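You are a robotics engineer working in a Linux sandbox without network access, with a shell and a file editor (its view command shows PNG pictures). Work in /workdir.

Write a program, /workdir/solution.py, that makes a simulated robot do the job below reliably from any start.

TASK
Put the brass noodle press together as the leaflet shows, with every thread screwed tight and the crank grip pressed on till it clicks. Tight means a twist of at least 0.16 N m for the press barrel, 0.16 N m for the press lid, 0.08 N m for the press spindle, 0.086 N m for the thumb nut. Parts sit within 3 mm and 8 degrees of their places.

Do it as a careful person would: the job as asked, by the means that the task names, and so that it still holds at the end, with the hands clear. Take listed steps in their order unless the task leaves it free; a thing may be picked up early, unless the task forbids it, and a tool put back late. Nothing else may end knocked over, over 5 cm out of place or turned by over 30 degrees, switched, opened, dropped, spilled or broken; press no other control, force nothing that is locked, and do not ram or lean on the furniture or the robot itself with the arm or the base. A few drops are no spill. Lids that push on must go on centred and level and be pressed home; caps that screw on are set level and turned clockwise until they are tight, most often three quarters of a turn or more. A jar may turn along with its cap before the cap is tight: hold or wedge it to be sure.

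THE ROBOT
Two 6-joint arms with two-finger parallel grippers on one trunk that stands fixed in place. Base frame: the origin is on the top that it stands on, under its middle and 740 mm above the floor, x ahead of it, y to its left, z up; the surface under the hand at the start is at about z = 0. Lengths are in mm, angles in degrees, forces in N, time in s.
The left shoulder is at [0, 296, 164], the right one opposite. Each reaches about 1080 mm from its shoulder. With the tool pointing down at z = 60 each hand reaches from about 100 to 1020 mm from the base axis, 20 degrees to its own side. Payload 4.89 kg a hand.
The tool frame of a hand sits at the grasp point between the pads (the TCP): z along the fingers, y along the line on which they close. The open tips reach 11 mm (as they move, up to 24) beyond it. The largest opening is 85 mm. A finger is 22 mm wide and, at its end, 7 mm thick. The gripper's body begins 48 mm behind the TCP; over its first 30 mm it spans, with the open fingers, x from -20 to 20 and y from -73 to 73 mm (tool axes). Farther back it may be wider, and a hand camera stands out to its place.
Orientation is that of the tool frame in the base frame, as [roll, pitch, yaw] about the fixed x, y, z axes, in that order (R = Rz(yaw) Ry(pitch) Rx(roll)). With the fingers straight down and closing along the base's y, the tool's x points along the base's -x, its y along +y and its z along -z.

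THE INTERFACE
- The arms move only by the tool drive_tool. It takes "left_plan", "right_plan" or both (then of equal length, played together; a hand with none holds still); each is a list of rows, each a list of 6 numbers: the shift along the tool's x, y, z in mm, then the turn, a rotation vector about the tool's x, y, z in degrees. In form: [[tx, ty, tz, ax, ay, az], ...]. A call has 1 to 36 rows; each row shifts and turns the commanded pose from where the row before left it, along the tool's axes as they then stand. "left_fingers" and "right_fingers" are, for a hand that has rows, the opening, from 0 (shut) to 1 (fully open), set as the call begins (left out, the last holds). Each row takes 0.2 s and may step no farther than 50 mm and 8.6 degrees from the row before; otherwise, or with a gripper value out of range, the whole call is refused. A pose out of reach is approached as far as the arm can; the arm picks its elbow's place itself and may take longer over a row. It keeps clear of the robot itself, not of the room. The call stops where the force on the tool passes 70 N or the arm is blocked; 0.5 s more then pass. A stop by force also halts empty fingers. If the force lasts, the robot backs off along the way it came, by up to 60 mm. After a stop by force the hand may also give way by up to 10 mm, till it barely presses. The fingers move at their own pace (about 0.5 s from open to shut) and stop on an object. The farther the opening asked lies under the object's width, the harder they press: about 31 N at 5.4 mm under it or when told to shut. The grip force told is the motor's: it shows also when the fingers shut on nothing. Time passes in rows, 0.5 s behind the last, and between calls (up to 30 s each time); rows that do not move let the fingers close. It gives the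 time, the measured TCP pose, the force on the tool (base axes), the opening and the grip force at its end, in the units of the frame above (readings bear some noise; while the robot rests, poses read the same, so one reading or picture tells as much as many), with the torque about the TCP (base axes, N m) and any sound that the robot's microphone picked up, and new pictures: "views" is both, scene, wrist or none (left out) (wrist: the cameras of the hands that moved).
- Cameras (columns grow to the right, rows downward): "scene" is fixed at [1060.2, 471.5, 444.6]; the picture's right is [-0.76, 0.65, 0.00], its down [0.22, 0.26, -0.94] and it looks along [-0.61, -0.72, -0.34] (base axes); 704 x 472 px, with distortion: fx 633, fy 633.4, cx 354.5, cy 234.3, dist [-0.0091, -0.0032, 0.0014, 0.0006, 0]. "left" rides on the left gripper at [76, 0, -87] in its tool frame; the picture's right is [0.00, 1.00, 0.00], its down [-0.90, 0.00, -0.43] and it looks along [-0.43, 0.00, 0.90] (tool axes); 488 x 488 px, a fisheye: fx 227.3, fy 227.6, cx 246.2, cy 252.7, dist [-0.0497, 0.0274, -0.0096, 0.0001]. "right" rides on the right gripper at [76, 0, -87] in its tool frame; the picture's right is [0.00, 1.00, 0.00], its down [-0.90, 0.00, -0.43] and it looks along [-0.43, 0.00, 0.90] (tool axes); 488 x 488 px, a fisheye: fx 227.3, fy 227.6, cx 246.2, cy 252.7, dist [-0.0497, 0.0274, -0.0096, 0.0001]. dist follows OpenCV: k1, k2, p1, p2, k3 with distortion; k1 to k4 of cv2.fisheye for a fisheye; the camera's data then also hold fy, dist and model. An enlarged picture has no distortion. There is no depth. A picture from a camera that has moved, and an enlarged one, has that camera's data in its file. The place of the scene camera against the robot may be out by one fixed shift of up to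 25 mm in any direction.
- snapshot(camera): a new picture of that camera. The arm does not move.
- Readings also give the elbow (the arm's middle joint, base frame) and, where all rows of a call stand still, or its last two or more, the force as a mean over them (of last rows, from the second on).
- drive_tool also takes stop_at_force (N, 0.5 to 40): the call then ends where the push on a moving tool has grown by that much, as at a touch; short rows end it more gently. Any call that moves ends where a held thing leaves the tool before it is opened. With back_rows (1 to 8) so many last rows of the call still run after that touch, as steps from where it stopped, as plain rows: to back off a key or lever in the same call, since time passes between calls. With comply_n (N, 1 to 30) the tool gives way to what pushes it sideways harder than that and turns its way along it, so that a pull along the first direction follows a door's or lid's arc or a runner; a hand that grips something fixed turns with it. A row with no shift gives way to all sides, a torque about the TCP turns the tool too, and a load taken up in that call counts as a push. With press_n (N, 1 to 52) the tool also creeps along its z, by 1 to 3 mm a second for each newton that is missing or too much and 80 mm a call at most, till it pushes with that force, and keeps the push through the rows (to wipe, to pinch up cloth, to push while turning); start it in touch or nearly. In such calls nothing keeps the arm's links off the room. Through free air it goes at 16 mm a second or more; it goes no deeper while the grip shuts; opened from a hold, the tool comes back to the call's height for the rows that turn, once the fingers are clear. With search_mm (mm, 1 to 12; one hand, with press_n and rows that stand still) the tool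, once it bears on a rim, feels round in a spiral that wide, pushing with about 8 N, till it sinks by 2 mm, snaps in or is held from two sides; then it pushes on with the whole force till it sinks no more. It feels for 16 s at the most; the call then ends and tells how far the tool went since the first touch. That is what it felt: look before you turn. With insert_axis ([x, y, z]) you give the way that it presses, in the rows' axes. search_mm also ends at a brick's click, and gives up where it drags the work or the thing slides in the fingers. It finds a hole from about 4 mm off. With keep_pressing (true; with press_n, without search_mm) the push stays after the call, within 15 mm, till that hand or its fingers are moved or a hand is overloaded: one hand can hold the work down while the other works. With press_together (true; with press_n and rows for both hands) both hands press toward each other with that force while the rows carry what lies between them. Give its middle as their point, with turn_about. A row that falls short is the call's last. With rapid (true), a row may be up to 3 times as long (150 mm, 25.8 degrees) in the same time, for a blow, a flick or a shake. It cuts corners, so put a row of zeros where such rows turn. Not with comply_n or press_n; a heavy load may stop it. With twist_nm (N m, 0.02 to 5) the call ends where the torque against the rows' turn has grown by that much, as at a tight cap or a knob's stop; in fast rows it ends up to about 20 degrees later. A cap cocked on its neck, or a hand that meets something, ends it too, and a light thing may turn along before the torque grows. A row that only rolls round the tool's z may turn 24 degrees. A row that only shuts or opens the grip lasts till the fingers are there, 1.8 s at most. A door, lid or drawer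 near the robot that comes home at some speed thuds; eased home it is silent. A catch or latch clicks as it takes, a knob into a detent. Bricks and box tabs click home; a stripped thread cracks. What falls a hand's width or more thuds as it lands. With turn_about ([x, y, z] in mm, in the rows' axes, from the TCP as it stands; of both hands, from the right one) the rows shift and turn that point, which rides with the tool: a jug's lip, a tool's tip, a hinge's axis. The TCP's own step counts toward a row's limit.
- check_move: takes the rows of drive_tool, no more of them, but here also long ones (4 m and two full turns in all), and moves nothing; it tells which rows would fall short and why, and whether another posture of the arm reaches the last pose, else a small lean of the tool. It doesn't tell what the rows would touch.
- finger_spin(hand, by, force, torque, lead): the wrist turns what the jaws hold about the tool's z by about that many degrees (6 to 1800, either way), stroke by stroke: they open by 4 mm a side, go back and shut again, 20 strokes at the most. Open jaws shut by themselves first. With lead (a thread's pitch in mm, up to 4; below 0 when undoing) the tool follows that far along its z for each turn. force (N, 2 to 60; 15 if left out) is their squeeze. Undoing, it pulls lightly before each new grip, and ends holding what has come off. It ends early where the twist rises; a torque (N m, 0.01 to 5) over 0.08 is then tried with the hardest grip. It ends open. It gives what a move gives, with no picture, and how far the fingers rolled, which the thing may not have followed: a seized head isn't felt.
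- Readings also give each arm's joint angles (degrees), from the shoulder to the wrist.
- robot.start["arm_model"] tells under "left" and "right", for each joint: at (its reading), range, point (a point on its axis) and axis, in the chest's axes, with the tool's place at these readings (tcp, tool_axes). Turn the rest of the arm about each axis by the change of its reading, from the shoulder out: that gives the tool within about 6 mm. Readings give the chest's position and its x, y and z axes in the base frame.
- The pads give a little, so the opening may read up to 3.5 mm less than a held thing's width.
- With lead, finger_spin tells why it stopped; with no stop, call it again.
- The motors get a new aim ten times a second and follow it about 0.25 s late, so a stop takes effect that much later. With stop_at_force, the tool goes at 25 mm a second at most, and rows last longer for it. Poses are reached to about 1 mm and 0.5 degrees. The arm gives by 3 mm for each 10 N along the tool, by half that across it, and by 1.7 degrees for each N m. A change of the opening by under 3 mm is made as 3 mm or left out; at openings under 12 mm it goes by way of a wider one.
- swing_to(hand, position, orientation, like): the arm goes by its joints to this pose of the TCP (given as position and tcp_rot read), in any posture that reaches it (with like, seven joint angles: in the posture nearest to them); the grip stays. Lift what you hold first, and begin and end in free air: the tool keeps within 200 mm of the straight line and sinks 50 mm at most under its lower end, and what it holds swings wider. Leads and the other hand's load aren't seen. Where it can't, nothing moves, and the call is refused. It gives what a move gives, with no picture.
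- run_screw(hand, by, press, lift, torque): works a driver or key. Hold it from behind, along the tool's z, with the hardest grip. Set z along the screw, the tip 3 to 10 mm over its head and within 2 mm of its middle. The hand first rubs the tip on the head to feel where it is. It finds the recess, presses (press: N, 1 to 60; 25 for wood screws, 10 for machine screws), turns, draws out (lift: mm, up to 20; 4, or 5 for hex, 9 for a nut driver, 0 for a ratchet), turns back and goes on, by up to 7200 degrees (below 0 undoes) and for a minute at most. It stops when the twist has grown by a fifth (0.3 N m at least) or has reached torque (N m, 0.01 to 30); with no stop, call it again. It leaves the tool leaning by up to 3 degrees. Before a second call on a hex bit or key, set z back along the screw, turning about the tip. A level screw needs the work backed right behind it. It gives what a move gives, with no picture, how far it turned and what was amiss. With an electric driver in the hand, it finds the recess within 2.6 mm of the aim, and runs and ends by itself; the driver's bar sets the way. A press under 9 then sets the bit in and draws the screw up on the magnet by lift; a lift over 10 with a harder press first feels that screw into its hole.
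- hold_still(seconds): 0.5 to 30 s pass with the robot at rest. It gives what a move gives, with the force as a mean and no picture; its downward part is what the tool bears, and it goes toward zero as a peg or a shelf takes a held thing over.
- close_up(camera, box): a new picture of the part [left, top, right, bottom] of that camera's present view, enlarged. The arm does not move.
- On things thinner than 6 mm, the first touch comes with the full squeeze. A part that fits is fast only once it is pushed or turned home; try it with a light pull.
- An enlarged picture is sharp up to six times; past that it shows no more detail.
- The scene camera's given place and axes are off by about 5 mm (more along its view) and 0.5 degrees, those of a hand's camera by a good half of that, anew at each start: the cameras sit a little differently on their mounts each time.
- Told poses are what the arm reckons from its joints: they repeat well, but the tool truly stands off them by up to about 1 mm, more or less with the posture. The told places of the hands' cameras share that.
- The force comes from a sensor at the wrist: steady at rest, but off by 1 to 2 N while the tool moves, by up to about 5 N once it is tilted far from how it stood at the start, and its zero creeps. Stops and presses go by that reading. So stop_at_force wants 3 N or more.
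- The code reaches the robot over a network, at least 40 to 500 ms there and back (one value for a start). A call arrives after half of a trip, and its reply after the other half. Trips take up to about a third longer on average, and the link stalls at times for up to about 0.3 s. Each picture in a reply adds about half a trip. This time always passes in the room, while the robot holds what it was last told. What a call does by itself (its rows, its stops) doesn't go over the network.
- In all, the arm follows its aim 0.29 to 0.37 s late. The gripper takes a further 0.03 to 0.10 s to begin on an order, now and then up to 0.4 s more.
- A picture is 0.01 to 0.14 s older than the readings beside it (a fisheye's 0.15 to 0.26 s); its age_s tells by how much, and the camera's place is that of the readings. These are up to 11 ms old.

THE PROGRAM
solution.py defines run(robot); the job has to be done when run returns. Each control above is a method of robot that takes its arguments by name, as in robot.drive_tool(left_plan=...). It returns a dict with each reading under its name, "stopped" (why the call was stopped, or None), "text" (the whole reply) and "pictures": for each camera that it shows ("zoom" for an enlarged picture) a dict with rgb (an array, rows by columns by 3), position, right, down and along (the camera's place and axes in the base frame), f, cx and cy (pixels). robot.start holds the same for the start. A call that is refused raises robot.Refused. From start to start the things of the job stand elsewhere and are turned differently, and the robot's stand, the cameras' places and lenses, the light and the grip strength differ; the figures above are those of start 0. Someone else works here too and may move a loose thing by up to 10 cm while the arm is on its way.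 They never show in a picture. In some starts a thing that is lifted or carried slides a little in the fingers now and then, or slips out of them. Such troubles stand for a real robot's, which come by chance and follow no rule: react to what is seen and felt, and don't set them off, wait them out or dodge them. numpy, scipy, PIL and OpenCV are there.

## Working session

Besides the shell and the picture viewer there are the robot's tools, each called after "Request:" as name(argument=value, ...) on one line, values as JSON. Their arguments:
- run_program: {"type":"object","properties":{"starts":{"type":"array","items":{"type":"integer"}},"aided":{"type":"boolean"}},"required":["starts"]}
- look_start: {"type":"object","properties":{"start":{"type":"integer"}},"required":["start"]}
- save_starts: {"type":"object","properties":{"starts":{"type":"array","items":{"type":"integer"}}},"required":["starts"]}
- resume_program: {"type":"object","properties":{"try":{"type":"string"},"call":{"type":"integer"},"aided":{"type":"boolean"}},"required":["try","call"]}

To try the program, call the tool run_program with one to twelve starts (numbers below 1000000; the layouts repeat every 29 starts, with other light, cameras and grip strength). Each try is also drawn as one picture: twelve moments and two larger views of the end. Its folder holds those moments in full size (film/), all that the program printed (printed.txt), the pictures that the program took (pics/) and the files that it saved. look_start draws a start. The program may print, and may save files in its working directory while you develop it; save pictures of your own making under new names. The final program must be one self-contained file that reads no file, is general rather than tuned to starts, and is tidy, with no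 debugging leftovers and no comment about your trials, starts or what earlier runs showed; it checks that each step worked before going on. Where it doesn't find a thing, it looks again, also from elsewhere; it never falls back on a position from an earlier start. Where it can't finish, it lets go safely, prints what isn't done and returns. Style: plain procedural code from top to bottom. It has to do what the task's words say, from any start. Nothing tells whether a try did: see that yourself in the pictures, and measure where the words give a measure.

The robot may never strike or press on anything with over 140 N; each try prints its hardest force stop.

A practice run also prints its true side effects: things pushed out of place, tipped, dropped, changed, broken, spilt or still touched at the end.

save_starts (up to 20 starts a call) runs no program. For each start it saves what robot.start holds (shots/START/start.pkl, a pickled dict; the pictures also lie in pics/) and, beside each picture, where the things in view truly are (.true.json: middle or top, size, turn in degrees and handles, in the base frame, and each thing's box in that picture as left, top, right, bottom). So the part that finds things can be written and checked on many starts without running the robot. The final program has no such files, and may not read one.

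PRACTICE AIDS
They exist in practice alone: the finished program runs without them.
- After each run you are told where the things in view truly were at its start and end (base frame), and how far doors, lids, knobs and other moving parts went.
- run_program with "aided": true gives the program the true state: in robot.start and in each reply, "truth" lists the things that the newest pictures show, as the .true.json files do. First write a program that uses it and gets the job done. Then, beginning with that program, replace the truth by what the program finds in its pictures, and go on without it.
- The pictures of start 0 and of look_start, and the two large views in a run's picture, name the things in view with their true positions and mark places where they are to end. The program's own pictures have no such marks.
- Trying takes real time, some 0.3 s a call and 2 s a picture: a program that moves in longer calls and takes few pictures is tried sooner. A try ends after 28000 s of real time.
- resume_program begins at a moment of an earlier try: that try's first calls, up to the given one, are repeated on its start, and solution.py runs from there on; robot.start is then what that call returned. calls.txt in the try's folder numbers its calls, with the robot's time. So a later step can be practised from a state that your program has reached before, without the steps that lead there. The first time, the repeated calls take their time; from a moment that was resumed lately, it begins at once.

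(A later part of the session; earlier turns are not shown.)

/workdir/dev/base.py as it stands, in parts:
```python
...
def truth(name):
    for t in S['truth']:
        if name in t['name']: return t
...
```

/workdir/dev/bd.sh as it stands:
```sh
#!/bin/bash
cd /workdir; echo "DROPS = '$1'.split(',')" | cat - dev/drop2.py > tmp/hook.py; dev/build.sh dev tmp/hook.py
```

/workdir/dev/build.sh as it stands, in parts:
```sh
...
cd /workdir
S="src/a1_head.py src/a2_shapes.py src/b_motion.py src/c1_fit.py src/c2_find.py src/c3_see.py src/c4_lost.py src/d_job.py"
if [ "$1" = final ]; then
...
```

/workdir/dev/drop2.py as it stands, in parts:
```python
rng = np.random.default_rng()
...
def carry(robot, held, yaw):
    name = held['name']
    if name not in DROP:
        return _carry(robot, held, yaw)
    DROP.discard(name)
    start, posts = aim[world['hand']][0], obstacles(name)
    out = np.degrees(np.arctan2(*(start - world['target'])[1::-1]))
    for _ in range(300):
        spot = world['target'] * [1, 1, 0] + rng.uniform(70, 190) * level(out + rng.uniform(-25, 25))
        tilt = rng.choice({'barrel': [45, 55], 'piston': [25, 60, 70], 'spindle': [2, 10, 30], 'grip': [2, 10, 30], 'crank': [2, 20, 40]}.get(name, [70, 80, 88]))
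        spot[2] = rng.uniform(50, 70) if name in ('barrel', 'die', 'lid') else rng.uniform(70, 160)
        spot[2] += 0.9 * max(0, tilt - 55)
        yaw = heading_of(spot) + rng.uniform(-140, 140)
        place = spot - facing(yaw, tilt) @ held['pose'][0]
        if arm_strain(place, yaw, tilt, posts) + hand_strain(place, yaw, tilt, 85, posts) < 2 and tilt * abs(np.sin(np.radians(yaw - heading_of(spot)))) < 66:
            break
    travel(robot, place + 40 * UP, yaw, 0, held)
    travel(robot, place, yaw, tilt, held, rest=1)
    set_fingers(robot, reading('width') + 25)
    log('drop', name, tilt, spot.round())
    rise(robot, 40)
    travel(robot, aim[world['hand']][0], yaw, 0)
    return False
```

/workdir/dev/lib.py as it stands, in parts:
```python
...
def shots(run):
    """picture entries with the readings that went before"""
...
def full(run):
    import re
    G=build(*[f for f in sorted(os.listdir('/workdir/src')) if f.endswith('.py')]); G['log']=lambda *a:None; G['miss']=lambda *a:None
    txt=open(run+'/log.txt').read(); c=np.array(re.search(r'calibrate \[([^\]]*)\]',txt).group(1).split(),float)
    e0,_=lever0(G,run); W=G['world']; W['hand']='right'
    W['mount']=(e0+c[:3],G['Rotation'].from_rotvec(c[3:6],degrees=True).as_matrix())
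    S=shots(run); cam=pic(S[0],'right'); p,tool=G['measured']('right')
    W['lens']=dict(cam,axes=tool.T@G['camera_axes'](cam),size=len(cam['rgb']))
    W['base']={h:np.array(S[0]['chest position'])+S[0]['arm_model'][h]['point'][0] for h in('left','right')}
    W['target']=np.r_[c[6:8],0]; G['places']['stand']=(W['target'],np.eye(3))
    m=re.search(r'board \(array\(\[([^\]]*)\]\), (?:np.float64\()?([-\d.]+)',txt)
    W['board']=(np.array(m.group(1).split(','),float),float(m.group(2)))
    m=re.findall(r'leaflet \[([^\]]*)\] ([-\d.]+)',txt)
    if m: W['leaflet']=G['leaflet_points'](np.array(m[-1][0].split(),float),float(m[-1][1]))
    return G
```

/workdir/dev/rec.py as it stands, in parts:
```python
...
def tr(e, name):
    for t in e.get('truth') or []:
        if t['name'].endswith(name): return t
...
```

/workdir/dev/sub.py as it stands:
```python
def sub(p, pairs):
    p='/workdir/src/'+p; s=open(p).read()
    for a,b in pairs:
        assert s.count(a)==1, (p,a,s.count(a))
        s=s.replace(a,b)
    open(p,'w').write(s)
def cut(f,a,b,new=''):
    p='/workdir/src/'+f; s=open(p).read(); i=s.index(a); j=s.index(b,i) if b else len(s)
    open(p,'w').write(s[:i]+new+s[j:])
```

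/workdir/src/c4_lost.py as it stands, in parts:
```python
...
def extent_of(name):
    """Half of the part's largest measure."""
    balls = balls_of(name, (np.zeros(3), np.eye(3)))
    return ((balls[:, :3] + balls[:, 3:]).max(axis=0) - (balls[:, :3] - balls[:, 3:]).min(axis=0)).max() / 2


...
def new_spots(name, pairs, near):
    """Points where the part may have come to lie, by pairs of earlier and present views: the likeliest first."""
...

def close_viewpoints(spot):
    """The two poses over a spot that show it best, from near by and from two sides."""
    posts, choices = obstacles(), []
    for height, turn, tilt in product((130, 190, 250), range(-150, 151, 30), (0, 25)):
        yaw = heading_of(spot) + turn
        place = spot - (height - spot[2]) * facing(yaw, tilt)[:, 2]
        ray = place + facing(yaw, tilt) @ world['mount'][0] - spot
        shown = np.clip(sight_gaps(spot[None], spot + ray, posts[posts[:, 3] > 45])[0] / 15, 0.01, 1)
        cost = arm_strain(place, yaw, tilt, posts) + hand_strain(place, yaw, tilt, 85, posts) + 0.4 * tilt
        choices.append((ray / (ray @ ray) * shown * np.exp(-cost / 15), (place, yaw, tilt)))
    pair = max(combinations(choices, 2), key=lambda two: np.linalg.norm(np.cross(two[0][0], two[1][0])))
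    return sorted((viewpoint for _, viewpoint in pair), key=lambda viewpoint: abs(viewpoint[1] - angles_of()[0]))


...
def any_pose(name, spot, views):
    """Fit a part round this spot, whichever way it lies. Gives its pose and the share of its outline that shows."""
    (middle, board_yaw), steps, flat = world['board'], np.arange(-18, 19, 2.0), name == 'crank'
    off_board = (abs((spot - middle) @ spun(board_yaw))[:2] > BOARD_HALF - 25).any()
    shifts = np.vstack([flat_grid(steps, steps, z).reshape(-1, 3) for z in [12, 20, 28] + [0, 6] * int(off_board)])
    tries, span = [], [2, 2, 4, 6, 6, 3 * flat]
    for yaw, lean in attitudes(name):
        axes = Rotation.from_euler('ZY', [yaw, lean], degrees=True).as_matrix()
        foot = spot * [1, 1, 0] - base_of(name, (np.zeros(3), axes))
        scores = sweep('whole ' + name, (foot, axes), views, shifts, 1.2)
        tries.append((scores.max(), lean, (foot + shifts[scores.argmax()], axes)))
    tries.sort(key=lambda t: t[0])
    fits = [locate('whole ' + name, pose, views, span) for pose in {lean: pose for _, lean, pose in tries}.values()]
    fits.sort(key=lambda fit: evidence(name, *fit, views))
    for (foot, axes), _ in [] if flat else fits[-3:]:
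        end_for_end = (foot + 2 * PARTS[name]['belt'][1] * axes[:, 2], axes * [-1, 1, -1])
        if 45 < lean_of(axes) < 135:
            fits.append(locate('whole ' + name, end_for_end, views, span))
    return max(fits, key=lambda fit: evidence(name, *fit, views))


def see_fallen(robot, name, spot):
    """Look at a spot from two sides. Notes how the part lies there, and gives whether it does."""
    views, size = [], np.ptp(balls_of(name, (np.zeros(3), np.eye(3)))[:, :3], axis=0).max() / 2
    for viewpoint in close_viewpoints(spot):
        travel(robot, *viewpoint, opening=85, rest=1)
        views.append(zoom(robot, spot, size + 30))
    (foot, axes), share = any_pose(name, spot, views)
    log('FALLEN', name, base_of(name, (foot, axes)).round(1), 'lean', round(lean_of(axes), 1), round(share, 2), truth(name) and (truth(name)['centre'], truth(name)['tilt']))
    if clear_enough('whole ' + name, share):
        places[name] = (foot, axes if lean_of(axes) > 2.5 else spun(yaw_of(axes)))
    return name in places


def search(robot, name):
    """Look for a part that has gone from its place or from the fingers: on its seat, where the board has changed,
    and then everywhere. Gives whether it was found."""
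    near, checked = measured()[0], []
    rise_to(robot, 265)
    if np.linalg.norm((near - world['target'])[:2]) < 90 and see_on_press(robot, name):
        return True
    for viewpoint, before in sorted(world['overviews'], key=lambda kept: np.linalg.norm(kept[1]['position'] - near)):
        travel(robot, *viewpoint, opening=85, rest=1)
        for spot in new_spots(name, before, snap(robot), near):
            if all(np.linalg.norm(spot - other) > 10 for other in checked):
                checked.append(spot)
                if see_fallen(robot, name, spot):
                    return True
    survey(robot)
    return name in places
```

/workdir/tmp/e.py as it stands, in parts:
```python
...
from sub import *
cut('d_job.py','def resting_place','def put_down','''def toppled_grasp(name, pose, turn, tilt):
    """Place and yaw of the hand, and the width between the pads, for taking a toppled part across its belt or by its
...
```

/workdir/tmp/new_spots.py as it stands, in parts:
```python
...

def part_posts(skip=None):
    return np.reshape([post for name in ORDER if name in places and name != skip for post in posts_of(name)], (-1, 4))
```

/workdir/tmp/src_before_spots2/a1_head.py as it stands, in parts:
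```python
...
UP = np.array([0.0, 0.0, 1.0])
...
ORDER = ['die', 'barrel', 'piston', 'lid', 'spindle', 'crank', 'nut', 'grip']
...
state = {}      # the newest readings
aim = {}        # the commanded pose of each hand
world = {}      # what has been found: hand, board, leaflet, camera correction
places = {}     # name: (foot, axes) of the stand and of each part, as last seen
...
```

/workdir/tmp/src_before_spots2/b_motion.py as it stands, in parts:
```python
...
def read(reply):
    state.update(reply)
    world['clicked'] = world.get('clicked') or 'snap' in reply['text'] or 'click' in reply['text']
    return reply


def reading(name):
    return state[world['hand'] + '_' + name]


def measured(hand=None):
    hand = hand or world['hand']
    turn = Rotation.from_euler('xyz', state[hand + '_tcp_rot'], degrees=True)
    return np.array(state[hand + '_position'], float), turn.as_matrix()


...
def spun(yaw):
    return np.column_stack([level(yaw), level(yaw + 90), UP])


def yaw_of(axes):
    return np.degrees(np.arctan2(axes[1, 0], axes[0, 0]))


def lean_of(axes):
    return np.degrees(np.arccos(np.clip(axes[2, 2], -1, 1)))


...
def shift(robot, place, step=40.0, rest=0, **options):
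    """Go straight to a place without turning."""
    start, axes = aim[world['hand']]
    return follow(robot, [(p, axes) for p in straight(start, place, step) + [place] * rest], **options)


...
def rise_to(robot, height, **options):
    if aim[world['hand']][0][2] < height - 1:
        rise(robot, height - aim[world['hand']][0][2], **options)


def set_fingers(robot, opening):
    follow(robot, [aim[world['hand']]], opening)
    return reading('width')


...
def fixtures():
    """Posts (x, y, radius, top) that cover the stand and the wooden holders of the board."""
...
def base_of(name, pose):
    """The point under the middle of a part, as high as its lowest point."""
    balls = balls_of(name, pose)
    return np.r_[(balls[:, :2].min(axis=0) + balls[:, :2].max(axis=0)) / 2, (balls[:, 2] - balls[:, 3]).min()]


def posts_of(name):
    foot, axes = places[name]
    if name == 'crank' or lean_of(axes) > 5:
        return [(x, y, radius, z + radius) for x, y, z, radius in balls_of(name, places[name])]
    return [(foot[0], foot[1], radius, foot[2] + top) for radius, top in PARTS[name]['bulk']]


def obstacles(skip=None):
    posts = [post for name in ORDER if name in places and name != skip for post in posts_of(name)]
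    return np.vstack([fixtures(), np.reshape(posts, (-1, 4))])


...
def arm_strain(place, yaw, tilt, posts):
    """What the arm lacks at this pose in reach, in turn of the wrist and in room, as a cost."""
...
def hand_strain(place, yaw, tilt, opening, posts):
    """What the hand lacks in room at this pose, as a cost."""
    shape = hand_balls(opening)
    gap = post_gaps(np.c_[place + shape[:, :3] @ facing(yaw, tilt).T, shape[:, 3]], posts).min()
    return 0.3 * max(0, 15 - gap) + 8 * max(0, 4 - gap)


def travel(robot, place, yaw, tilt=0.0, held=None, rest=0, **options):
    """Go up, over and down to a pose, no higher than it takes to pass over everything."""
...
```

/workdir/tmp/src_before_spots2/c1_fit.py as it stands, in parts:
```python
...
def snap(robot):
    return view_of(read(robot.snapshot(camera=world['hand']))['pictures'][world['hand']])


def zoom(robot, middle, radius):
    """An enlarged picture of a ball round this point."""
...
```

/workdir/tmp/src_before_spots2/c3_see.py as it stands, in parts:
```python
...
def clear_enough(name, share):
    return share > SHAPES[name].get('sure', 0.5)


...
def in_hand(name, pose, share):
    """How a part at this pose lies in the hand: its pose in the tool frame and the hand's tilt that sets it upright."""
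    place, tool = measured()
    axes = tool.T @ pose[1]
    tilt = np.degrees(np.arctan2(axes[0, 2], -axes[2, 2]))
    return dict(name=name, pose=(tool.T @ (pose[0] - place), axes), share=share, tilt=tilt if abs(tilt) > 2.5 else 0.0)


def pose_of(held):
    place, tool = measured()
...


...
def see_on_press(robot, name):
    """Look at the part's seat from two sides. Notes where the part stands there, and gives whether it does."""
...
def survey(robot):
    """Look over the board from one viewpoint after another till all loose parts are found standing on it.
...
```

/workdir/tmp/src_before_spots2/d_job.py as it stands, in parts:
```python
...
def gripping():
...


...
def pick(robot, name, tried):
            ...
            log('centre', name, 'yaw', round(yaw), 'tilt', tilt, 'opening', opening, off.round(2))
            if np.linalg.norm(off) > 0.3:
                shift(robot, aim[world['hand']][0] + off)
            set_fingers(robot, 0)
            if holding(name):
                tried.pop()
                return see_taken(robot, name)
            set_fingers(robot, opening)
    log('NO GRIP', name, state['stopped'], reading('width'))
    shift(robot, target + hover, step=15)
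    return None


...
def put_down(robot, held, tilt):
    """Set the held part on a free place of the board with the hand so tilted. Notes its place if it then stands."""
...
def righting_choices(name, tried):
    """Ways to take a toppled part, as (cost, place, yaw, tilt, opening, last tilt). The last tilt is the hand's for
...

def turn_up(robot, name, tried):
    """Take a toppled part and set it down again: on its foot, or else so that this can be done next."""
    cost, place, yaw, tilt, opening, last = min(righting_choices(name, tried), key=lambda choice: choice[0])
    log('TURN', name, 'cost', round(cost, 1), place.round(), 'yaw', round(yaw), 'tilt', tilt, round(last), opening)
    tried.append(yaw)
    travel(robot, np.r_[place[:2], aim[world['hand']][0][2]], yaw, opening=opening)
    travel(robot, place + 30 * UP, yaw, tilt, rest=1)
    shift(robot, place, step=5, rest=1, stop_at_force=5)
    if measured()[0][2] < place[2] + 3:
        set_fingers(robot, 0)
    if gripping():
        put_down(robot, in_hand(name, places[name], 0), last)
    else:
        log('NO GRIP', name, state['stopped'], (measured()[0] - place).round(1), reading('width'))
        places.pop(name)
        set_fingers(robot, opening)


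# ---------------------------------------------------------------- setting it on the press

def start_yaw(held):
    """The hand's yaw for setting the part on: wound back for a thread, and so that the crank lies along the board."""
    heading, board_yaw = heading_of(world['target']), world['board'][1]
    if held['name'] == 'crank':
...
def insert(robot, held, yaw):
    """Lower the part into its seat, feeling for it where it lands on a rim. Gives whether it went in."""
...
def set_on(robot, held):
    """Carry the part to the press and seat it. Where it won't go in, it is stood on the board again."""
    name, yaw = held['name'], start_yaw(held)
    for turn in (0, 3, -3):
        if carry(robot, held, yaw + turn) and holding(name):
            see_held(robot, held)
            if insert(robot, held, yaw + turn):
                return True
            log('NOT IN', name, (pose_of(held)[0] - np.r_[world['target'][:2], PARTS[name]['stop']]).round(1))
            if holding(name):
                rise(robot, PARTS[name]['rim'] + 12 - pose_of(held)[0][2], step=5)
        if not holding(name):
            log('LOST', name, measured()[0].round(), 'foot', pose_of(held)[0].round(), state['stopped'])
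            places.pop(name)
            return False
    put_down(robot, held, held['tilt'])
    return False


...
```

```bash
cd /workdir && rm tmp/new_spots.py && python3 - <<'EOF'
import sys; sys.path.insert(0,'dev')
from sub import *
sub('b_motion.py',[("""def obstacles(skip=None):
    posts = [post for name in ORDER if name in places and name != skip for post in posts_of(name)]
    return np.vstack([fixtures(), np.reshape(posts, (-1, 4))])
""","""def part_posts(skip=None):
    return np.reshape([post for name in ORDER if name in places and name != skip for post in posts_of(name)], (-1, 4))


def obstacles(skip=None):
    return np.vstack([fixtures(), part_posts(skip)])
""")])
sub('c3_see.py',[("""    survey(robot)
    return True""","""    survey(robot)
    world['first posts'] = part_posts()
    return True""")])
sub('c4_lost.py',[
('''def close_viewpoints(spot):
    """The two poses over a spot that show it best, from near by and from two sides."""''',
'''def close_viewpoints(spot, earlier):
    """The two poses over a spot that show it best: from near by, from two sides, and not as earlier views did."""'''),
("""        cost = arm_strain(place, yaw, tilt, posts) + hand_strain(place, yaw, tilt, 85, posts) + 0.4 * tilt
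""","""        shown *= min([1] + [np.linalg.norm(view['position'] - spot - ray) / 120 for view in earlier])
        cost = arm_strain(place, yaw, tilt, posts) + hand_strain(place, yaw, tilt, 85, posts) + 0.4 * tilt
"""),
("np.arange(-18, 19, 2.0)","np.arange(-22, 23, 2.0)"),
])
cut('c4_lost.py','def see_fallen','','''def see_fallen(robot, name, spot):
    """Look at a spot from two sides, and if need be from two more. Notes how the part lies there, if it does."""
    views = []
    while name not in places and len(views) < 4:
        for viewpoint in close_viewpoints(spot, views):
            travel(robot, *viewpoint, opening=85, rest=1)
            views.append(zoom(robot, spot, extent_of(name) + 28))
        (foot, axes), share = any_pose(name, spot, views[-2:])
        log('FALLEN', name, base_of(name, (foot, axes)).round(), round(lean_of(axes)), round(share, 2), truth(name) and truth(name)['tilt'])
        if clear_enough('whole ' + name, share) and -5 < base_of(name, (foot, axes))[2] < 35:
            places[name] = (foot, axes if lean_of(axes) > 2.5 else spun(yaw_of(axes)))
    return name in places


def search(robot, name):
    """Look for a part that has gone from its place or from the fingers: on its seat, where the board has changed,
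    and then everywhere. Gives whether it was found."""
    near, pairs = measured()[0], []
    rise_to(robot, 265)
    if np.linalg.norm((near - world['target'])[:2]) < 90 and see_on_press(robot, name):
        return True
    for viewpoint, before in world['overviews']:
        travel(robot, *viewpoint, opening=85, rest=1)
        pairs.append((before, snap(robot)))
    if not any(see_fallen(robot, name, spot) for spot in new_spots(name, pairs, near)):
        survey(robot)
    return name in places
''')
cut('d_job.py','def turn_up','# ---------------------------------------------------------------- setting it on','''def turn_up(robot, name, tried):
    """Take a toppled part and set it down again: on its foot, or else so that this can be done next.
    Gives False if there is no room for the hand."""
    cost, place, yaw, tilt, opening, last = min(righting_choices(name, tried), key=lambda choice: choice[0])
    log('TURN', name, round(cost), place.round(), round(yaw), tilt, round(last), opening)
    if cost > 100:
        return False
    tried.append(yaw)
    travel(robot, np.r_[place[:2], aim[world['hand']][0][2]], yaw, opening=opening)
    if travel(robot, place + 30 * UP, yaw, tilt, rest=1, stop_at_force=12):
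        shift(robot, place, step=5, rest=1, stop_at_force=5)
    if measured()[0][2] < place[2] + 3:
        set_fingers(robot, 0)
    if gripping():
        put_down(robot, in_hand(name, places[name], 0), last)
    else:
        log('NO GRIP', name, (measured()[0] - place).round(1), reading('width'))
        places.pop(name)
        set_fingers(robot, opening)
    return True


''')
sub('d_job.py',[("""            turn_up(robot, name, tried)
            continue
""","""            if not turn_up(robot, name, tried):
                return False
            continue
"""),("log('NO GRIP', name, state['stopped'], reading('width'))","log('NO GRIP', name, bool(state['stopped']), reading('width'))"),
("log('LOST', name, measured()[0].round(), 'foot', pose_of(held)[0].round(), state['stopped'])","log('LOST', name, pose_of(held)[0].round(), bool(state['stopped']))")])
s=open('dev/drop2.py').read()
s=s.replace("{'barrel': [45, 55], 'piston': [25, 60, 70], 'spindle': [2, 10, 30], 'grip': [2, 10, 30], 'crank': [2, 20, 40]}.get(name, [70, 80, 88])","{'barrel': [2, 10, 20], 'piston': [2, 10, 25], 'spindle': [2, 5, 10], 'grip': [2, 5, 10], 'crank': [2, 10, 20]}.get(name, [2, 15, 30])")
s=s.replace("spot[2] = rng.uniform(50, 70) if name in ('barrel', 'die', 'lid') else rng.uniform(70, 160)","spot[2] = rng.uniform(30, 80) if name in ('barrel', 'die') else rng.uniform(40, 160)")
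open('dev/drop2.py','w').write(s)
EOF
dev/bd.sh die,barrel,piston,lid,spindle,crank,nut,grip && python3 dev/names.py
```

```text
1701 solution.py
```

Request:
run_program(starts=[3,5,10,11], aided=true)

```text
start 3: the program ran to its end; ended at 968 s after 509 calls; force stops 14, the hardest at 98 N; side effects: press lid was dropped, not set down; press crank was dropped, not set down; press spindle was dropped, not set down; picture: runs/025_start3/film.png
truly, at the start (base frame, mm): noodle die middle [402.0, -228.0, 20.0], turned -162.0 degrees; press piston middle [724.0, -361.0, 42.0], turned -167.0 degrees; press crank middle [635.0, 31.0, 36.0], turned 90.0 degrees; press barrel middle [643.0, -295.0, 55.0], turned -77.0 degrees; press lid middle [478.0, -418.0, 26.0], turned -134.0 degrees; press spindle middle [436.0, 125.0, 42.0], turned -166.0 degrees; thumb nut middle [598.0, 112.0, 20.0], turned 3.0 degrees; crank grip middle [581.0, 1.0, 32.0], turned 90.0 degrees; tambi press leaflet middle [215.0, -136.0, 133.0], turned 83.0 degrees; press stand middle [565.0, -160.0, 40.0], turned 90.0 degrees; tambi press work board middle [555.0, -160.0, 20.0], turned 90.0 degrees; maize cup middle [280.0, -680.0, 168.0], turned -90.0 degrees
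truly, at the end (base frame, mm): noodle die middle [566.0, -159.0, 70.0], turned -159.0 degrees; press piston middle [566.0, -159.0, 108.0], turned -20.0 degrees; press crank middle [624.0, -67.0, 35.0], turned 47.0 degrees; press barrel middle [566.0, -159.0, 105.0], turned -91.0 degrees; press lid middle [566.0, -159.0, 151.0], turned 123.0 degrees; press spindle middle [566.0, -159.0, 170.0], turned 171.0 degrees; thumb nut middle [598.0, 112.0, 20.0], turned 3.0 degrees; crank grip middle [581.0, 1.0, 32.0], turned 90.0 degrees; press stand middle [566.0, -159.0, 40.0], turned 90.0 degrees; tambi press work board middle [555.0, -160.0, 20.0], turned 90.0 degrees; tambi press leaflet middle [229.0, -139.0, 133.0], turned 86.0 degrees
59 LOST die [ 467. -184.  103.] False
79 FALLEN die [ 465. -184.   12.] 0 0.76 0
156 LOST barrel [ 504. -276.   82.] False
176 FALLEN barrel [ 501. -276.   12.] 0 0.68 0
302 LOST piston [ 503. -333.   99.] False
323 FALLEN piston [ 503. -334.   12.] 0 0.89 0
408 LOST lid [ 518. -243.  198.] False
427 FALLEN lid [ 517. -239.   13.] 15 0.69 16
560 LOST spindle [534. -85. 160.] False
591 FALLEN spindle [574. -77.  12.] 90 0.49 90
591 TURN spindle 71 [572. -66.  35.] 104 45 45 70.0
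655 FALLEN spindle [437.  54.  12.] 90 0.52 90
655 TURN spindle 4 [441.  37.  39.] -81 45 -45 42.0
817 LOST crank [627. -56. 170.] False
838 FALLEN crank [627. -73.  11.] 12 0.78 12
862 NO GRIP crank True 34.4
868 NO GRIP crank True 34.4
874 NO GRIP crank True 34.4
880 NO GRIP crank True 34.4
884 MOVED crank [-2.5 -3.4  1.1]
890 NO GRIP crank True 34.4
896 NO GRIP crank True 34.4
902 NO GRIP crank True 34.4
908 NO GRIP crank True 34.4
944 FALLEN crank [624. -70.  12.] 12 0.82 12
964 NO GRIP crank True 33.9
Not fitted: crank, nut, grip

start 5: the program ran to its end; ended at 1303 s after 665 calls; force stops 0; side effects: none; picture: runs/025_start5/film.png
truly, at the start (base frame, mm): noodle die middle [641.0, -361.0, 20.0], turned 15.0 degrees; press piston middle [720.0, -417.0, 42.0], turned -173.0 degrees; press crank middle [635.0, 31.0, 36.0], turned 90.0 degrees; press barrel middle [405.0, -145.0, 55.0], turned 118.0 degrees; press lid middle [495.0, -464.0, 26.0], turned -163.0 degrees; press spindle middle [681.0, -26.0, 42.0], turned 38.0 degrees; thumb nut middle [578.0, 9.0, 20.0], turned -130.0 degrees; crank grip middle [499.0, 31.0, 32.0], turned 87.0 degrees; press stand middle [565.0, -160.0, 40.0], turned 90.0 degrees; tambi press work board middle [555.0, -160.0, 20.0], turned 90.0 degrees; tambi press leaflet middle [232.0, -191.0, 133.0], turned 88.0 degrees; maize cup middle [280.0, -680.0, 168.0], turned -90.0 degrees
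truly, at the end (base frame, mm): noodle die middle [565.0, -160.0, 70.0], turned 21.0 degrees; press piston middle [565.0, -160.0, 108.0], turned -126.0 degrees; press crank middle [565.0, -129.0, 194.0], turned 89.0 degrees; press barrel middle [565.0, -160.0, 105.0], turned 44.0 degrees; press lid middle [565.0, -160.0, 151.0], turned 32.0 degrees; press spindle middle [565.0, -160.0, 170.0], turned 180.0 degrees; thumb nut middle [565.0, -160.0, 196.0], turned -15.0 degrees; crank grip middle [566.0, -96.0, 208.0], turned 139.0 degrees; press stand middle [565.0, -160.0, 40.0], turned 90.0 degrees; tambi press work board middle [555.0, -160.0, 20.0], turned 90.0 degrees; tambi press leaflet middle [232.0, -191.0, 133.0], turned 88.0 degrees
51 LOST die [ 589. -252.   98.] False
69 FALLEN die [ 589. -250.   11.] 0 0.83 0
122 LOST barrel [ 478. -150.  105.] False
153 FALLEN barrel [444. -42.  11.] 94 0.79 94
153 TURN barrel 46 [436. -37.  54.] -27 -25 -25 70.0
220 FALLEN barrel [436. 115.  12.] 93 0.71 94
220 TURN barrel 4 [423. 123.  49.] 152 55 -38 70.0
350 FALLEN piston [ 684. -330.   12.] 0 0.88 0
384 LOST piston [ 643. -229.  113.] False
402 FALLEN piston [ 673. -280.   13.] 107 0.78 107
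402 TURN piston 58 [ 681. -287.   45.] -53 -15 -15 32.0
466 FALLEN piston [ 496. -336.   14.] 107 0.59 107
466 TURN piston 19 [ 480. -310.   40.] -67 -45 55 32.0
575 LOST lid [ 461. -301.  136.] False
593 FALLEN lid [ 460. -300.   12.] 0 0.67 0
703 LOST spindle [647.  -8. 154.] False
722 FALLEN spindle [649.  -6.   9.] 32 0.57 32
722 TURN spindle 3 [646.  -3.  61.] -56 5 37 42.0
866 LOST crank [611. -84. 151.] False
885 FALLEN crank [619. -60.  10.] 1 0.88 0
942 LOST nut [537. -12. 166.] False
963 FALLEN nut [574. -46.  12.] 179 0.73 180
963 TURN nut 40 [574. -32.  38.] -90 -45 55 42.0
1017 FALLEN nut [ 438. -124.   12.] 90 0.78 90
1017 TURN nut 3 [ 438. -107.   39.] 91 45 -45 42.0
1165 LOST grip [535.  56. 104.] False
1184 FALLEN grip [546.  23.  10.] 87 0.76 86
1184 TURN grip 40 [549.  13.  43.] -73 5 5 39.0
1238 FALLEN grip [436. -95.  10.] 87 0.75 86
1238 TURN grip 3 [ 434. -115.   39.] 85 -35 52 39.0
The press is assembled.

start 10: the program ran to its end; ended at 891 s after 447 calls; force stops 0; side effects: none; picture: runs/025_start10/film.png
truly, at the start (base frame, mm): noodle die middle [433.0, -559.0, 20.0], turned 159.0 degrees; press piston middle [484.0, -356.0, 42.0], turned -137.0 degrees; press crank middle [585.0, -19.0, 36.0], turned 90.0 degrees; press barrel middle [665.0, -365.0, 55.0], turned -51.0 degrees; press lid middle [374.0, -327.0, 26.0], turned -109.0 degrees; press spindle middle [509.0, 105.0, 42.0], turned -87.0 degrees; thumb nut middle [531.0, -34.0, 20.0], turned -171.0 degrees; crank grip middle [485.0, 51.0, 32.0], turned 5.0 degrees; tambi press leaflet middle [210.0, -163.0, 133.0], turned 93.0 degrees; press stand middle [515.0, -210.0, 40.0], turned 90.0 degrees; tambi press work board middle [505.0, -210.0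, 20.0], turned 90.0 degrees
truly, at the end (base frame, mm): noodle die middle [515.0, -209.0, 70.0], turned -32.0 degrees; press piston middle [515.0, -209.0, 108.0], turned -178.0 degrees; press crank middle [560.0, -104.0, 33.0], turned 86.0 degrees; press barrel middle [515.0, -209.0, 105.0], turned 38.0 degrees; press lid middle [515.0, -209.0, 151.0], turned 57.0 degrees; press spindle middle [515.0, -209.0, 170.0], turned 88.0 degrees; thumb nut middle [531.0, -34.0, 20.0], turned -171.0 degrees; crank grip middle [485.0, 51.0, 32.0], turned 5.0 degrees; press stand middle [515.0, -209.0, 40.0], turned 90.0 degrees; tambi press work board middle [505.0, -210.0, 20.0], turned 90.0 degrees; tambi press leaflet middle [216.0, -165.0, 133.0], turned 95.0 degrees
92 LOST die [ 345. -249.   81.] False
114 FALLEN die [ 345. -250.   12.] 1 0.69 0
205 LOST barrel [ 602. -246.   89.] False
227 FALLEN barrel [ 610. -249.   13.] 14 0.72 14
361 LOST piston [ 500. -315.   92.] False
383 FALLEN piston [ 495. -307.   12.] 0 0.85 0
454 LOST lid [ 432. -349.  177.] False
476 FALLEN lid [ 423. -348.   12.] 0 0.68 0
597 LOST spindle [503. -67.  88.] False
620 FALLEN spindle [503. -67.  12.] 0 0.53 0
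769 LOST crank [ 557. -130.  152.] False
791 FALLEN crank [ 560. -107.   11.] 8 0.75 8
818 NO GRIP crank True 34.0
824 NO GRIP crank True 34.0
832 NO GRIP crank True 34.0
838 NO GRIP crank True 34.0
845 NO GRIP crank True 34.0
852 NO GRIP crank True 34.0
859 NO GRIP crank True 34.0
866 NO GRIP crank True 34.0
872 NO GRIP crank True 34.0
879 NO GRIP crank True 34.0
886 NO GRIP crank True 34.0
Not fitted: crank, nut, grip

start 11: the program ran to its end; ended at 1057 s after 553 calls; force stops 0; side effects: none; picture: runs/025_start11/film.png
truly, at the start (base frame, mm): noodle die middle [688.0, -83.0, 20.0], turned -69.0 degrees; press piston middle [614.0, -440.0, 42.0], turned -98.0 degrees; press crank middle [635.0, 31.0, 36.0], turned 90.0 degrees; press barrel middle [423.0, -51.0, 55.0], turned -70.0 degrees; press lid middle [651.0, -290.0, 26.0], turned 45.0 degrees; press spindle middle [415.0, 33.0, 42.0], turned 33.0 degrees; thumb nut middle [508.0, 42.0, 20.0], turned -106.0 degrees; crank grip middle [584.0, 85.0, 32.0], turned 81.0 degrees; press stand middle [565.0, -160.0, 40.0], turned 90.0 degrees; tambi press work board middle [555.0, -160.0, 20.0], turned 90.0 degrees
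truly, at the end (base frame, mm): noodle die middle [566.0, -160.0, 70.0], turned 10.0 degrees; press piston middle [566.0, -161.0, 108.0], turned -78.0 degrees; press crank middle [567.0, -129.0, 194.0], turned 87.0 degrees; press barrel middle [566.0, -161.0, 105.0], turned -40.0 degrees; press lid middle [566.0, -161.0, 151.0], turned -23.0 degrees; press spindle middle [566.0, -161.0, 170.0], turned 179.0 degrees; thumb nut middle [566.0, -161.0, 196.0], turned -119.0 degrees; crank grip middle [568.0, -97.0, 208.0], turned 20.0 degrees; press stand middle [566.0, -161.0, 40.0], turned 90.0 degrees; tambi press work board middle [555.0, -160.0, 20.0], turned 90.0 degrees; tambi press leaflet middle [225.0, -160.0, 133.0], turned 90.0 degrees
60 LOST die [ 665. -129.  112.] False
80 FALLEN die [ 666. -130.   12.] 0 0.83 0
139 LOST barrel [499. -62.  96.] False
160 FALLEN barrel [509. -82.  13.] 15 0.71 15
309 LOST piston [ 593. -284.   85.] False
328 FALLEN piston [ 584. -284.   12.] 0 0.88 0
396 LOST lid [ 621. -312.  164.] False
416 FALLEN lid [ 622. -313.   12.] 0 0.7 0
528 LOST spindle [428. -40.  97.] False
550 FALLEN spindle [428. -40.  12.] 0 0.66 0
692 LOST crank [585. -46. 137.] False
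713 FALLEN crank [579. -19.  11.] 1 0.9 0
757 FALLEN crank [577.  25.  11.] 1 0.9 0
820 LOST nut [468. -39. 192.] False
841 FALLEN nut [468. -38.  13.] 1 0.66 0
986 LOST grip [565.  69.  80.] False
1008 FALLEN grip [562.  69.  13.] 0 0.78 0
The press is assembled.
```

```bash
cd /workdir && for r in runs/01[0-9]_* runs/020_*; do [ -f $r/log.txt ] && grep -H -E "LOST|SLID" $r/log.txt | sed -e 's/runs\///; s/\/log.txt//; s/  */ /g' | cut -c1-100; done | head -70; grep -n -B6 -A2 -i "force on the tool passed\|70 N\|blocked" runs/025_start3/log.txt | cut -c1-200 | head -50
```

```text
016_start3:539 SLID grip [-0.2 0. -0.3] 2
016_start8:63 SLID barrel [-1.7 -0.9 -0.3] 0
016_start8:158 SLID lid [-2.2 -0.4 0.1] 0
016_start8:226 SLID spindle [-1.6 -1.5 0.1] 1
016_start8:462 SLID grip [-0. -1.2 -0.1] 2
017_start12:223 SLID spindle [-0.9 0.6 -0.2] 3
017_start12:330 SLID crank [-0.3 -0.1 2.4] 4
017_start12:453 SLID grip [-0.4 -1.2 0.1] 3
017_start18:98 LOST barrel stopped in row 5 (right hand): the held thing left the tool; the commande
017_start18:184 SLID piston [ 0.7 -0.8 2.8] 1
017_start18:320 SLID spindle [ 0.6 -0.5 -0.2] 4
017_start18:442 SLID crank [ 0.2 -0.2 3.1] 4
017_start18:478 SLID nut [ 0.4 -0.4 0.4] 3
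017_start19:217 SLID spindle [ 0.7 -0.6 0.1] 4
017_start19:465 SLID grip [ 0.5 -0.5 0.2] 4
017_start5:34 LOST die stopped in row 3 (right hand): the held thing left the tool; the commanded po
017_start5:250 SLID spindle [-0.1 0. 0.1] 4
018_start12:174 LOST lid [689. -92. 167.] foot [689. -92. 126.] stopped in row 5 (right hand): the h
018_start12:191 SLID lid [ 0.2 0.2 -6.2] lean 0.2 0.78 2
018_start12:396 LOST nut [361. 64. 214.] foot [361. 64. 182.] stopped in row 7 (right hand): the hel
018_start12:411 SLID nut [ 0.2 -0. -3.5] lean 0.2 0.58 2
019_start30:353 LOST crank [636. 9. 173.] foot [635. -0. 146.] stopped in row 5 (right hand): the he
019_start30:378 LOST crank [ 565. -151. 232.] foot [ 565. -160. 206.] stopped in row 4 (right hand):
019_start30:408 LOST crank [617. -18. 212.] foot [624. -11. 185.] stopped in row 7 (right hand): the
019_start31:171 LOST lid [ 452. -112. 173.] foot [ 453. -111. 132.] stopped in row 5 (right hand): t
019_start31:391 LOST nut [554. -79. 242.] foot [554. -79. 211.] stopped in row 10 (right hand): the 
019_start34:255 SLID spindle [-0.1 0.2 -0.4] lean 0.4 0.5 1
019_start38:73 LOST barrel [ 687. -103. 169.] foot [ 687. -103. 87.] stopped in row 5 (right hand): 
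020_start45:364 SLID crank [ 1.1 0.4 -1.5] lean 1.0 0.8 2
020_start46:361 LOST crank [590. -95. 237.] foot [ 591. -105. 210.] stopped in row 12 (right hand): 
020_start46:449 LOST nut [545. 14. 191.] foot [545. 14. 160.] stopped in row 6 (right hand): the hel
020_start47:534 LOST grip [567. -96. 268.] foot [567. -95. 222.] stopped in row 12 (right hand): the
020_start66:57 LOST die [ 462. -158. 107.] foot [ 462. -158. 77.] stopped in row 5 (right hand): the
020_start67:234 SLID spindle [ 0.2 1. -5.3] lean 0.3 0.61 2
020_start70:48 SLID die [ 0.3 -0.4 -4.9] lean 0.3 0.93 2
020_start70:152 LOST piston [545. -93. 232.] foot [546. -94. 158.] stopped in row 9 (right hand): th
020_start70:305 SLID spindle [ 0.2 -0.3 -3.7] lean 0.5 0.74 2
199-814    . {'right_fingers': 0.5047058823529411} heard: thud
200-814 drop crank 20 [624. -64. 134.]
201-817 LOST crank [627. -56. 170.] False
202-830 spots [(np.float64(0.24), array([635., -64.,  18.])), (np.float64(0.1), array([ 317., -335.,   18.]))]
203-838 FALLEN crank [627. -73.  11.] 12 0.78 12
204-859 loose crank [609.1 -97.1  24.1] 0.89 err [ 0.9 -2.1 12.1] tilt 12
205:862    . {'stop_at_force': 5} stops so far: 1, the hardest at 74 N / stopped in row 1: the force on the tool passed its limit at 74 N (the readings are from after the stop); the commanded pose is 
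206-862 NO GRIP crank True 34.4
207-863    . {} stops so far: 1, the hardest at 74 N
208:865    . {'right_fingers': 0.4} stops so far: 2, the hardest at 84 N / stopped in row 6: the force on the tool passed its limit at 84 N (the readings are from after the stop); the commanded pose i
209-865 loose crank [608.9 -93.3  23.1] 0.78 err [ 2.6  0.  11.1] tilt 13
210-867    . {} stops so far: 2, the hardest at 84 N
211-868    . {'stop_at_force': 5} stops so far: 2, the hardest at 84 N / stopped in row 2: the force on the tool changed by as much as was asked
212-868 NO GRIP crank True 34.4
213-869    . {} stops so far: 2, the hardest at 84 N
214-871    . {'right_fingers': 0.4} stops so far: 2, the hardest at 84 N
215-871 loose crank [606.8 -95.2  23.7] 0.85 err [ 0.9 -2.3 11.7] tilt 12
216:873    . {} stops so far: 3, the hardest at 84 N / stopped in row 1: the force on the tool passed its limit at 80 N (the readings are from after the stop); the commanded pose is now the measured o
217-874    . {'stop_at_force': 5} stops so far: 3, the hardest at 84 N / stopped in row 3: the force on the tool changed by as much as was asked
218-874 NO GRIP crank True 34.4
219-875    . {} stops so far: 3, the hardest at 84 N
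220:877    . {'right_fingers': 0.4} stops so far: 4, the hardest at 89 N / stopped in row 6: the force on the tool passed its limit at 89 N (the readings are from after the stop); the commanded pose i
221-877 loose crank [607.2 -91.5  23.2] 0.66 err [ 2.8  1.2 11.2] tilt 12
222:879    . {} stops so far: 5, the hardest at 90 N / stopped in row 2: the force on the tool passed its limit at 90 N (the readings are from after the stop); the commanded pose is now the measured o
223-880    . {'stop_at_force': 5} stops so far: 5, the hardest at 90 N / stopped in row 2: the force on the tool changed by as much as was asked
224-880 NO GRIP crank True 34.4
225:882    . {} stops so far: 6, the hardest at 90 N / stopped in row 3: the force on the tool passed its limit at 80 N (the readings are from after the stop); the commanded pose is now the measured o
226-884    . {'right_fingers': 0.4} stops so far: 6, the hardest at 90 N
227-884 loose crank [604.7 -94.8  24.2] 0.91 err [ 0.2 -3.2 12.2] tilt 12
228-884 MOVED crank [-2.5 -3.4  1.1]
229:886    . {'right_fingers': 0.4} stops so far: 7, the hardest at 98 N / stopped in row 6: the force on the tool passed its limit at 98 N (the readings are from after the stop); the commanded pose i
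230-886 loose crank [606.  -91.4  24.1] 0.71 err [ 2.  -0.2 12.1] tilt 12
231:888    . {} stops so far: 8, the hardest at 98 N / stopped in row 2: the force on the tool passed its limit at 78 N (the readings are from after the stop); the commanded pose is now the measured o
232-890    . {'stop_at_force': 5} stops so far: 8, the hardest at 98 N / stopped in row 2: the force on the tool changed by as much as was asked
233-890 NO GRIP crank True 34.4
234:891    . {} stops so far: 9, the hardest at 98 N / stopped in row 3: the force on the tool passed its limit at 78 N (the readings are from after the stop); the commanded pose is now the measured o
235-893    . {'right_fingers': 0.4} stops so far: 9, the hardest at 98 N
236-893 loose crank [603.8 -94.1  24.1] 0.85 err [-0.2 -2.8 12.1] tilt 12
237:895    . {} stops so far: 10, the hardest at 98 N / stopped in row 1: the force on the tool passed its limit at 79 N (the readings are from after the stop); the commanded pose is now the measured 
238-896    . {'stop_at_force': 5} stops so far: 10, the hardest at 98 N / stopped in row 2: the force on the tool changed by as much as was asked
239-896 NO GRIP crank True 34.4
240-897    . {} stops so far: 10, the hardest at 98 N
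241:899    . {'right_fingers': 0.4} stops so far: 11, the hardest at 98 N / stopped in row 6: the force on the tool passed its limit at 70 N (the readings are from after the stop); the commanded pose 
242-899 loose crank [604.4 -93.2  24.2] 0.6 err [ 0.4 -1.9 12.2] tilt 12
243:901    . {} stops so far: 12, the hardest at 98 N / stopped in row 1: the force on the tool passed its limit at 72 N (the readings are from after the stop); the commanded pose is now the measured 
244-902    . {'stop_at_force': 5} stops so far: 12, the hardest at 98 N / stopped in row 2: the force on the tool changed by as much as was asked
245-902 NO GRIP crank True 34.4
246-904    . {} stops so far: 12, the hardest at 98 N
247-906    . {'right_fingers': 0.4} stops so far: 12, the hardest at 98 N
248-906 loose crank [603.2 -93.5  24.5] 0.89 err [ 0.6 -3.6 12.5] tilt 12
```

```bash
cd /workdir && cat > dev/t_cost.py <<'EOF'
import sys; sys.path.insert(0,'/workdir/dev')
from lib import *
def true_pose(G,t,n):
    c=np.array(t['centre'],float)
    return (np.r_[c[:2]-(31.3*G['level'](t['yaw'])[:2] if n=='crank' else 0),t['foot_top_z'][0]],G['spun'](t['yaw']))
for run in [r for p in sys.argv[1:] for r in sorted(glob.glob('/workdir/runs/'+p))]:
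    G=full(run); S=shots(run)
    for o in G['ORDER']:
        t=next((tr(s,o) for s in S if tr(s,o)),None); G['places'][o]=true_pose(G,t,o)
    out=[]
    for o in G['ORDER']:
        ch=G['grasp_choices'](o,[0],[])
        if min(ch)[0]>15 and o!='crank': ch+=G['grasp_choices'](o,[15,25,35,45],[])
        c=min(ch); pl=G['grasp_place'](o,G['places'][o],c[1],c[2])
        out.append('%s %.0f/%.0f'%(o[:3],c[0],G['hand_strain'](pl,c[1],c[2],c[3],G['obstacles'](o))))
        G['places'][o]=(np.r_[G['world']['target'][:2],G['PARTS'][o]['home']],G['spun'](90))
    print(run[-7:],*out,flush=True)
EOF
python3 dev/t_cost.py '019_*' '020_*' 025_start10
```

```text
start29 die 0/0 bar 1/0 pis 1/0 lid 7/0 spi 0/0 cra 8/7 nut 0/0 gri 0/0
start30 die 0/0 bar 15/0 pis 0/0 lid 23/0 spi 0/0 cra 4/4 nut 0/0 gri 0/0
start31 die 28/0 bar 0/0 pis 0/0 lid 0/0 spi 0/0 cra 4/3 nut 0/0 gri 0/0
start33 die 3/0 bar 0/0 pis 19/0 lid 0/0 spi 0/0 cra 8/7 nut 8/3 gri 1/0
start34 die 19/0 bar 0/0 pis 42/0 lid 19/0 spi 0/0 cra 7/6 nut 0/0 gri 0/0
start35 die 0/0 bar 0/0 pis 0/0 lid 0/0 spi 0/0 cra 4/3 nut 0/0 gri 0/0
start36 die 0/0 bar 0/0 pis 0/0 lid 16/0 spi 0/0 cra 8/7 nut 0/0 gri 0/0
start37 die 0/0 bar 0/0 pis 0/0 lid 0/0 spi 0/0 cra 4/3 nut 0/0 gri 0/0
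start38 die 0/0 bar 0/0 pis 0/0 lid 0/0 spi 0/0 cra 4/4 nut 0/0 gri 0/0
start39 die 60/0 bar 21/0 pis 0/0 lid 0/0 spi 0/0 cra 8/7 nut 0/0 gri 0/0
start40 die 0/0 bar 0/0 pis 21/0 lid 1/0 spi 0/0 cra 5/4 nut 0/0 gri 0/0
start42 die 27/0 bar 43/0 pis 23/0 lid 0/0 spi 1/0 cra 5/4 nut 0/0 gri 1/0
start43 die 0/0 bar 0/0 pis 48/0 lid 19/0 spi 8/0 cra 17/12 nut 0/0 gri 0/0
start44 die 0/0 bar 0/0 pis 0/0 lid 11/0 spi 0/0 cra 5/4 nut 0/0 gri 0/0
start45 die 5/0 bar 0/0 pis 52/0 lid 19/0 spi 0/0 cra 5/5 nut 0/0 gri 0/0
start46 die 0/0 bar 0/0 pis 0/0 lid 0/0 spi 0/0 cra 6/5 nut 0/0 gri 0/0
start47 die 18/0 bar 23/0 pis 0/0 lid 67/0 spi 0/0 cra 4/4 nut 0/0 gri 0/0
start48 die 0/0 bar 0/0 pis 0/0 lid 0/0 spi 0/0 cra 7/6 nut 0/0 gri 1/0
start59 die 0/0 bar 16/0 pis 0/0 lid 23/0 spi 0/0 cra 7/6 nut 0/0 gri 0/0
start60 die 27/0 bar 0/0 pis 0/0 lid 0/0 spi 0/0 cra 5/5 nut 0/0 gri 0/0
start61 die 0/0 bar 21/0 pis 84/0 lid 25/0 spi 0/0 cra 4/4 nut 0/0 gri 0/0
start66 die 0/0 bar 0/0 pis 0/0 lid 0/0 spi 0/0 cra 6/6 nut 0/0 gri 0/0
start67 die 0/0 bar 0/0 pis 0/0 lid 0/0 spi 0/0 cra 5/5 nut 0/0 gri 0/0
start70 die 0/0 bar 0/0 pis 43/0 lid 10/0 spi 0/0 cra 6/5 nut 1/0 gri 1/0
start10 die 65/0 bar 21/0 pis 0/0 lid 0/0 spi 0/0 cra 5/4 nut 0/0 gri 0/0
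```

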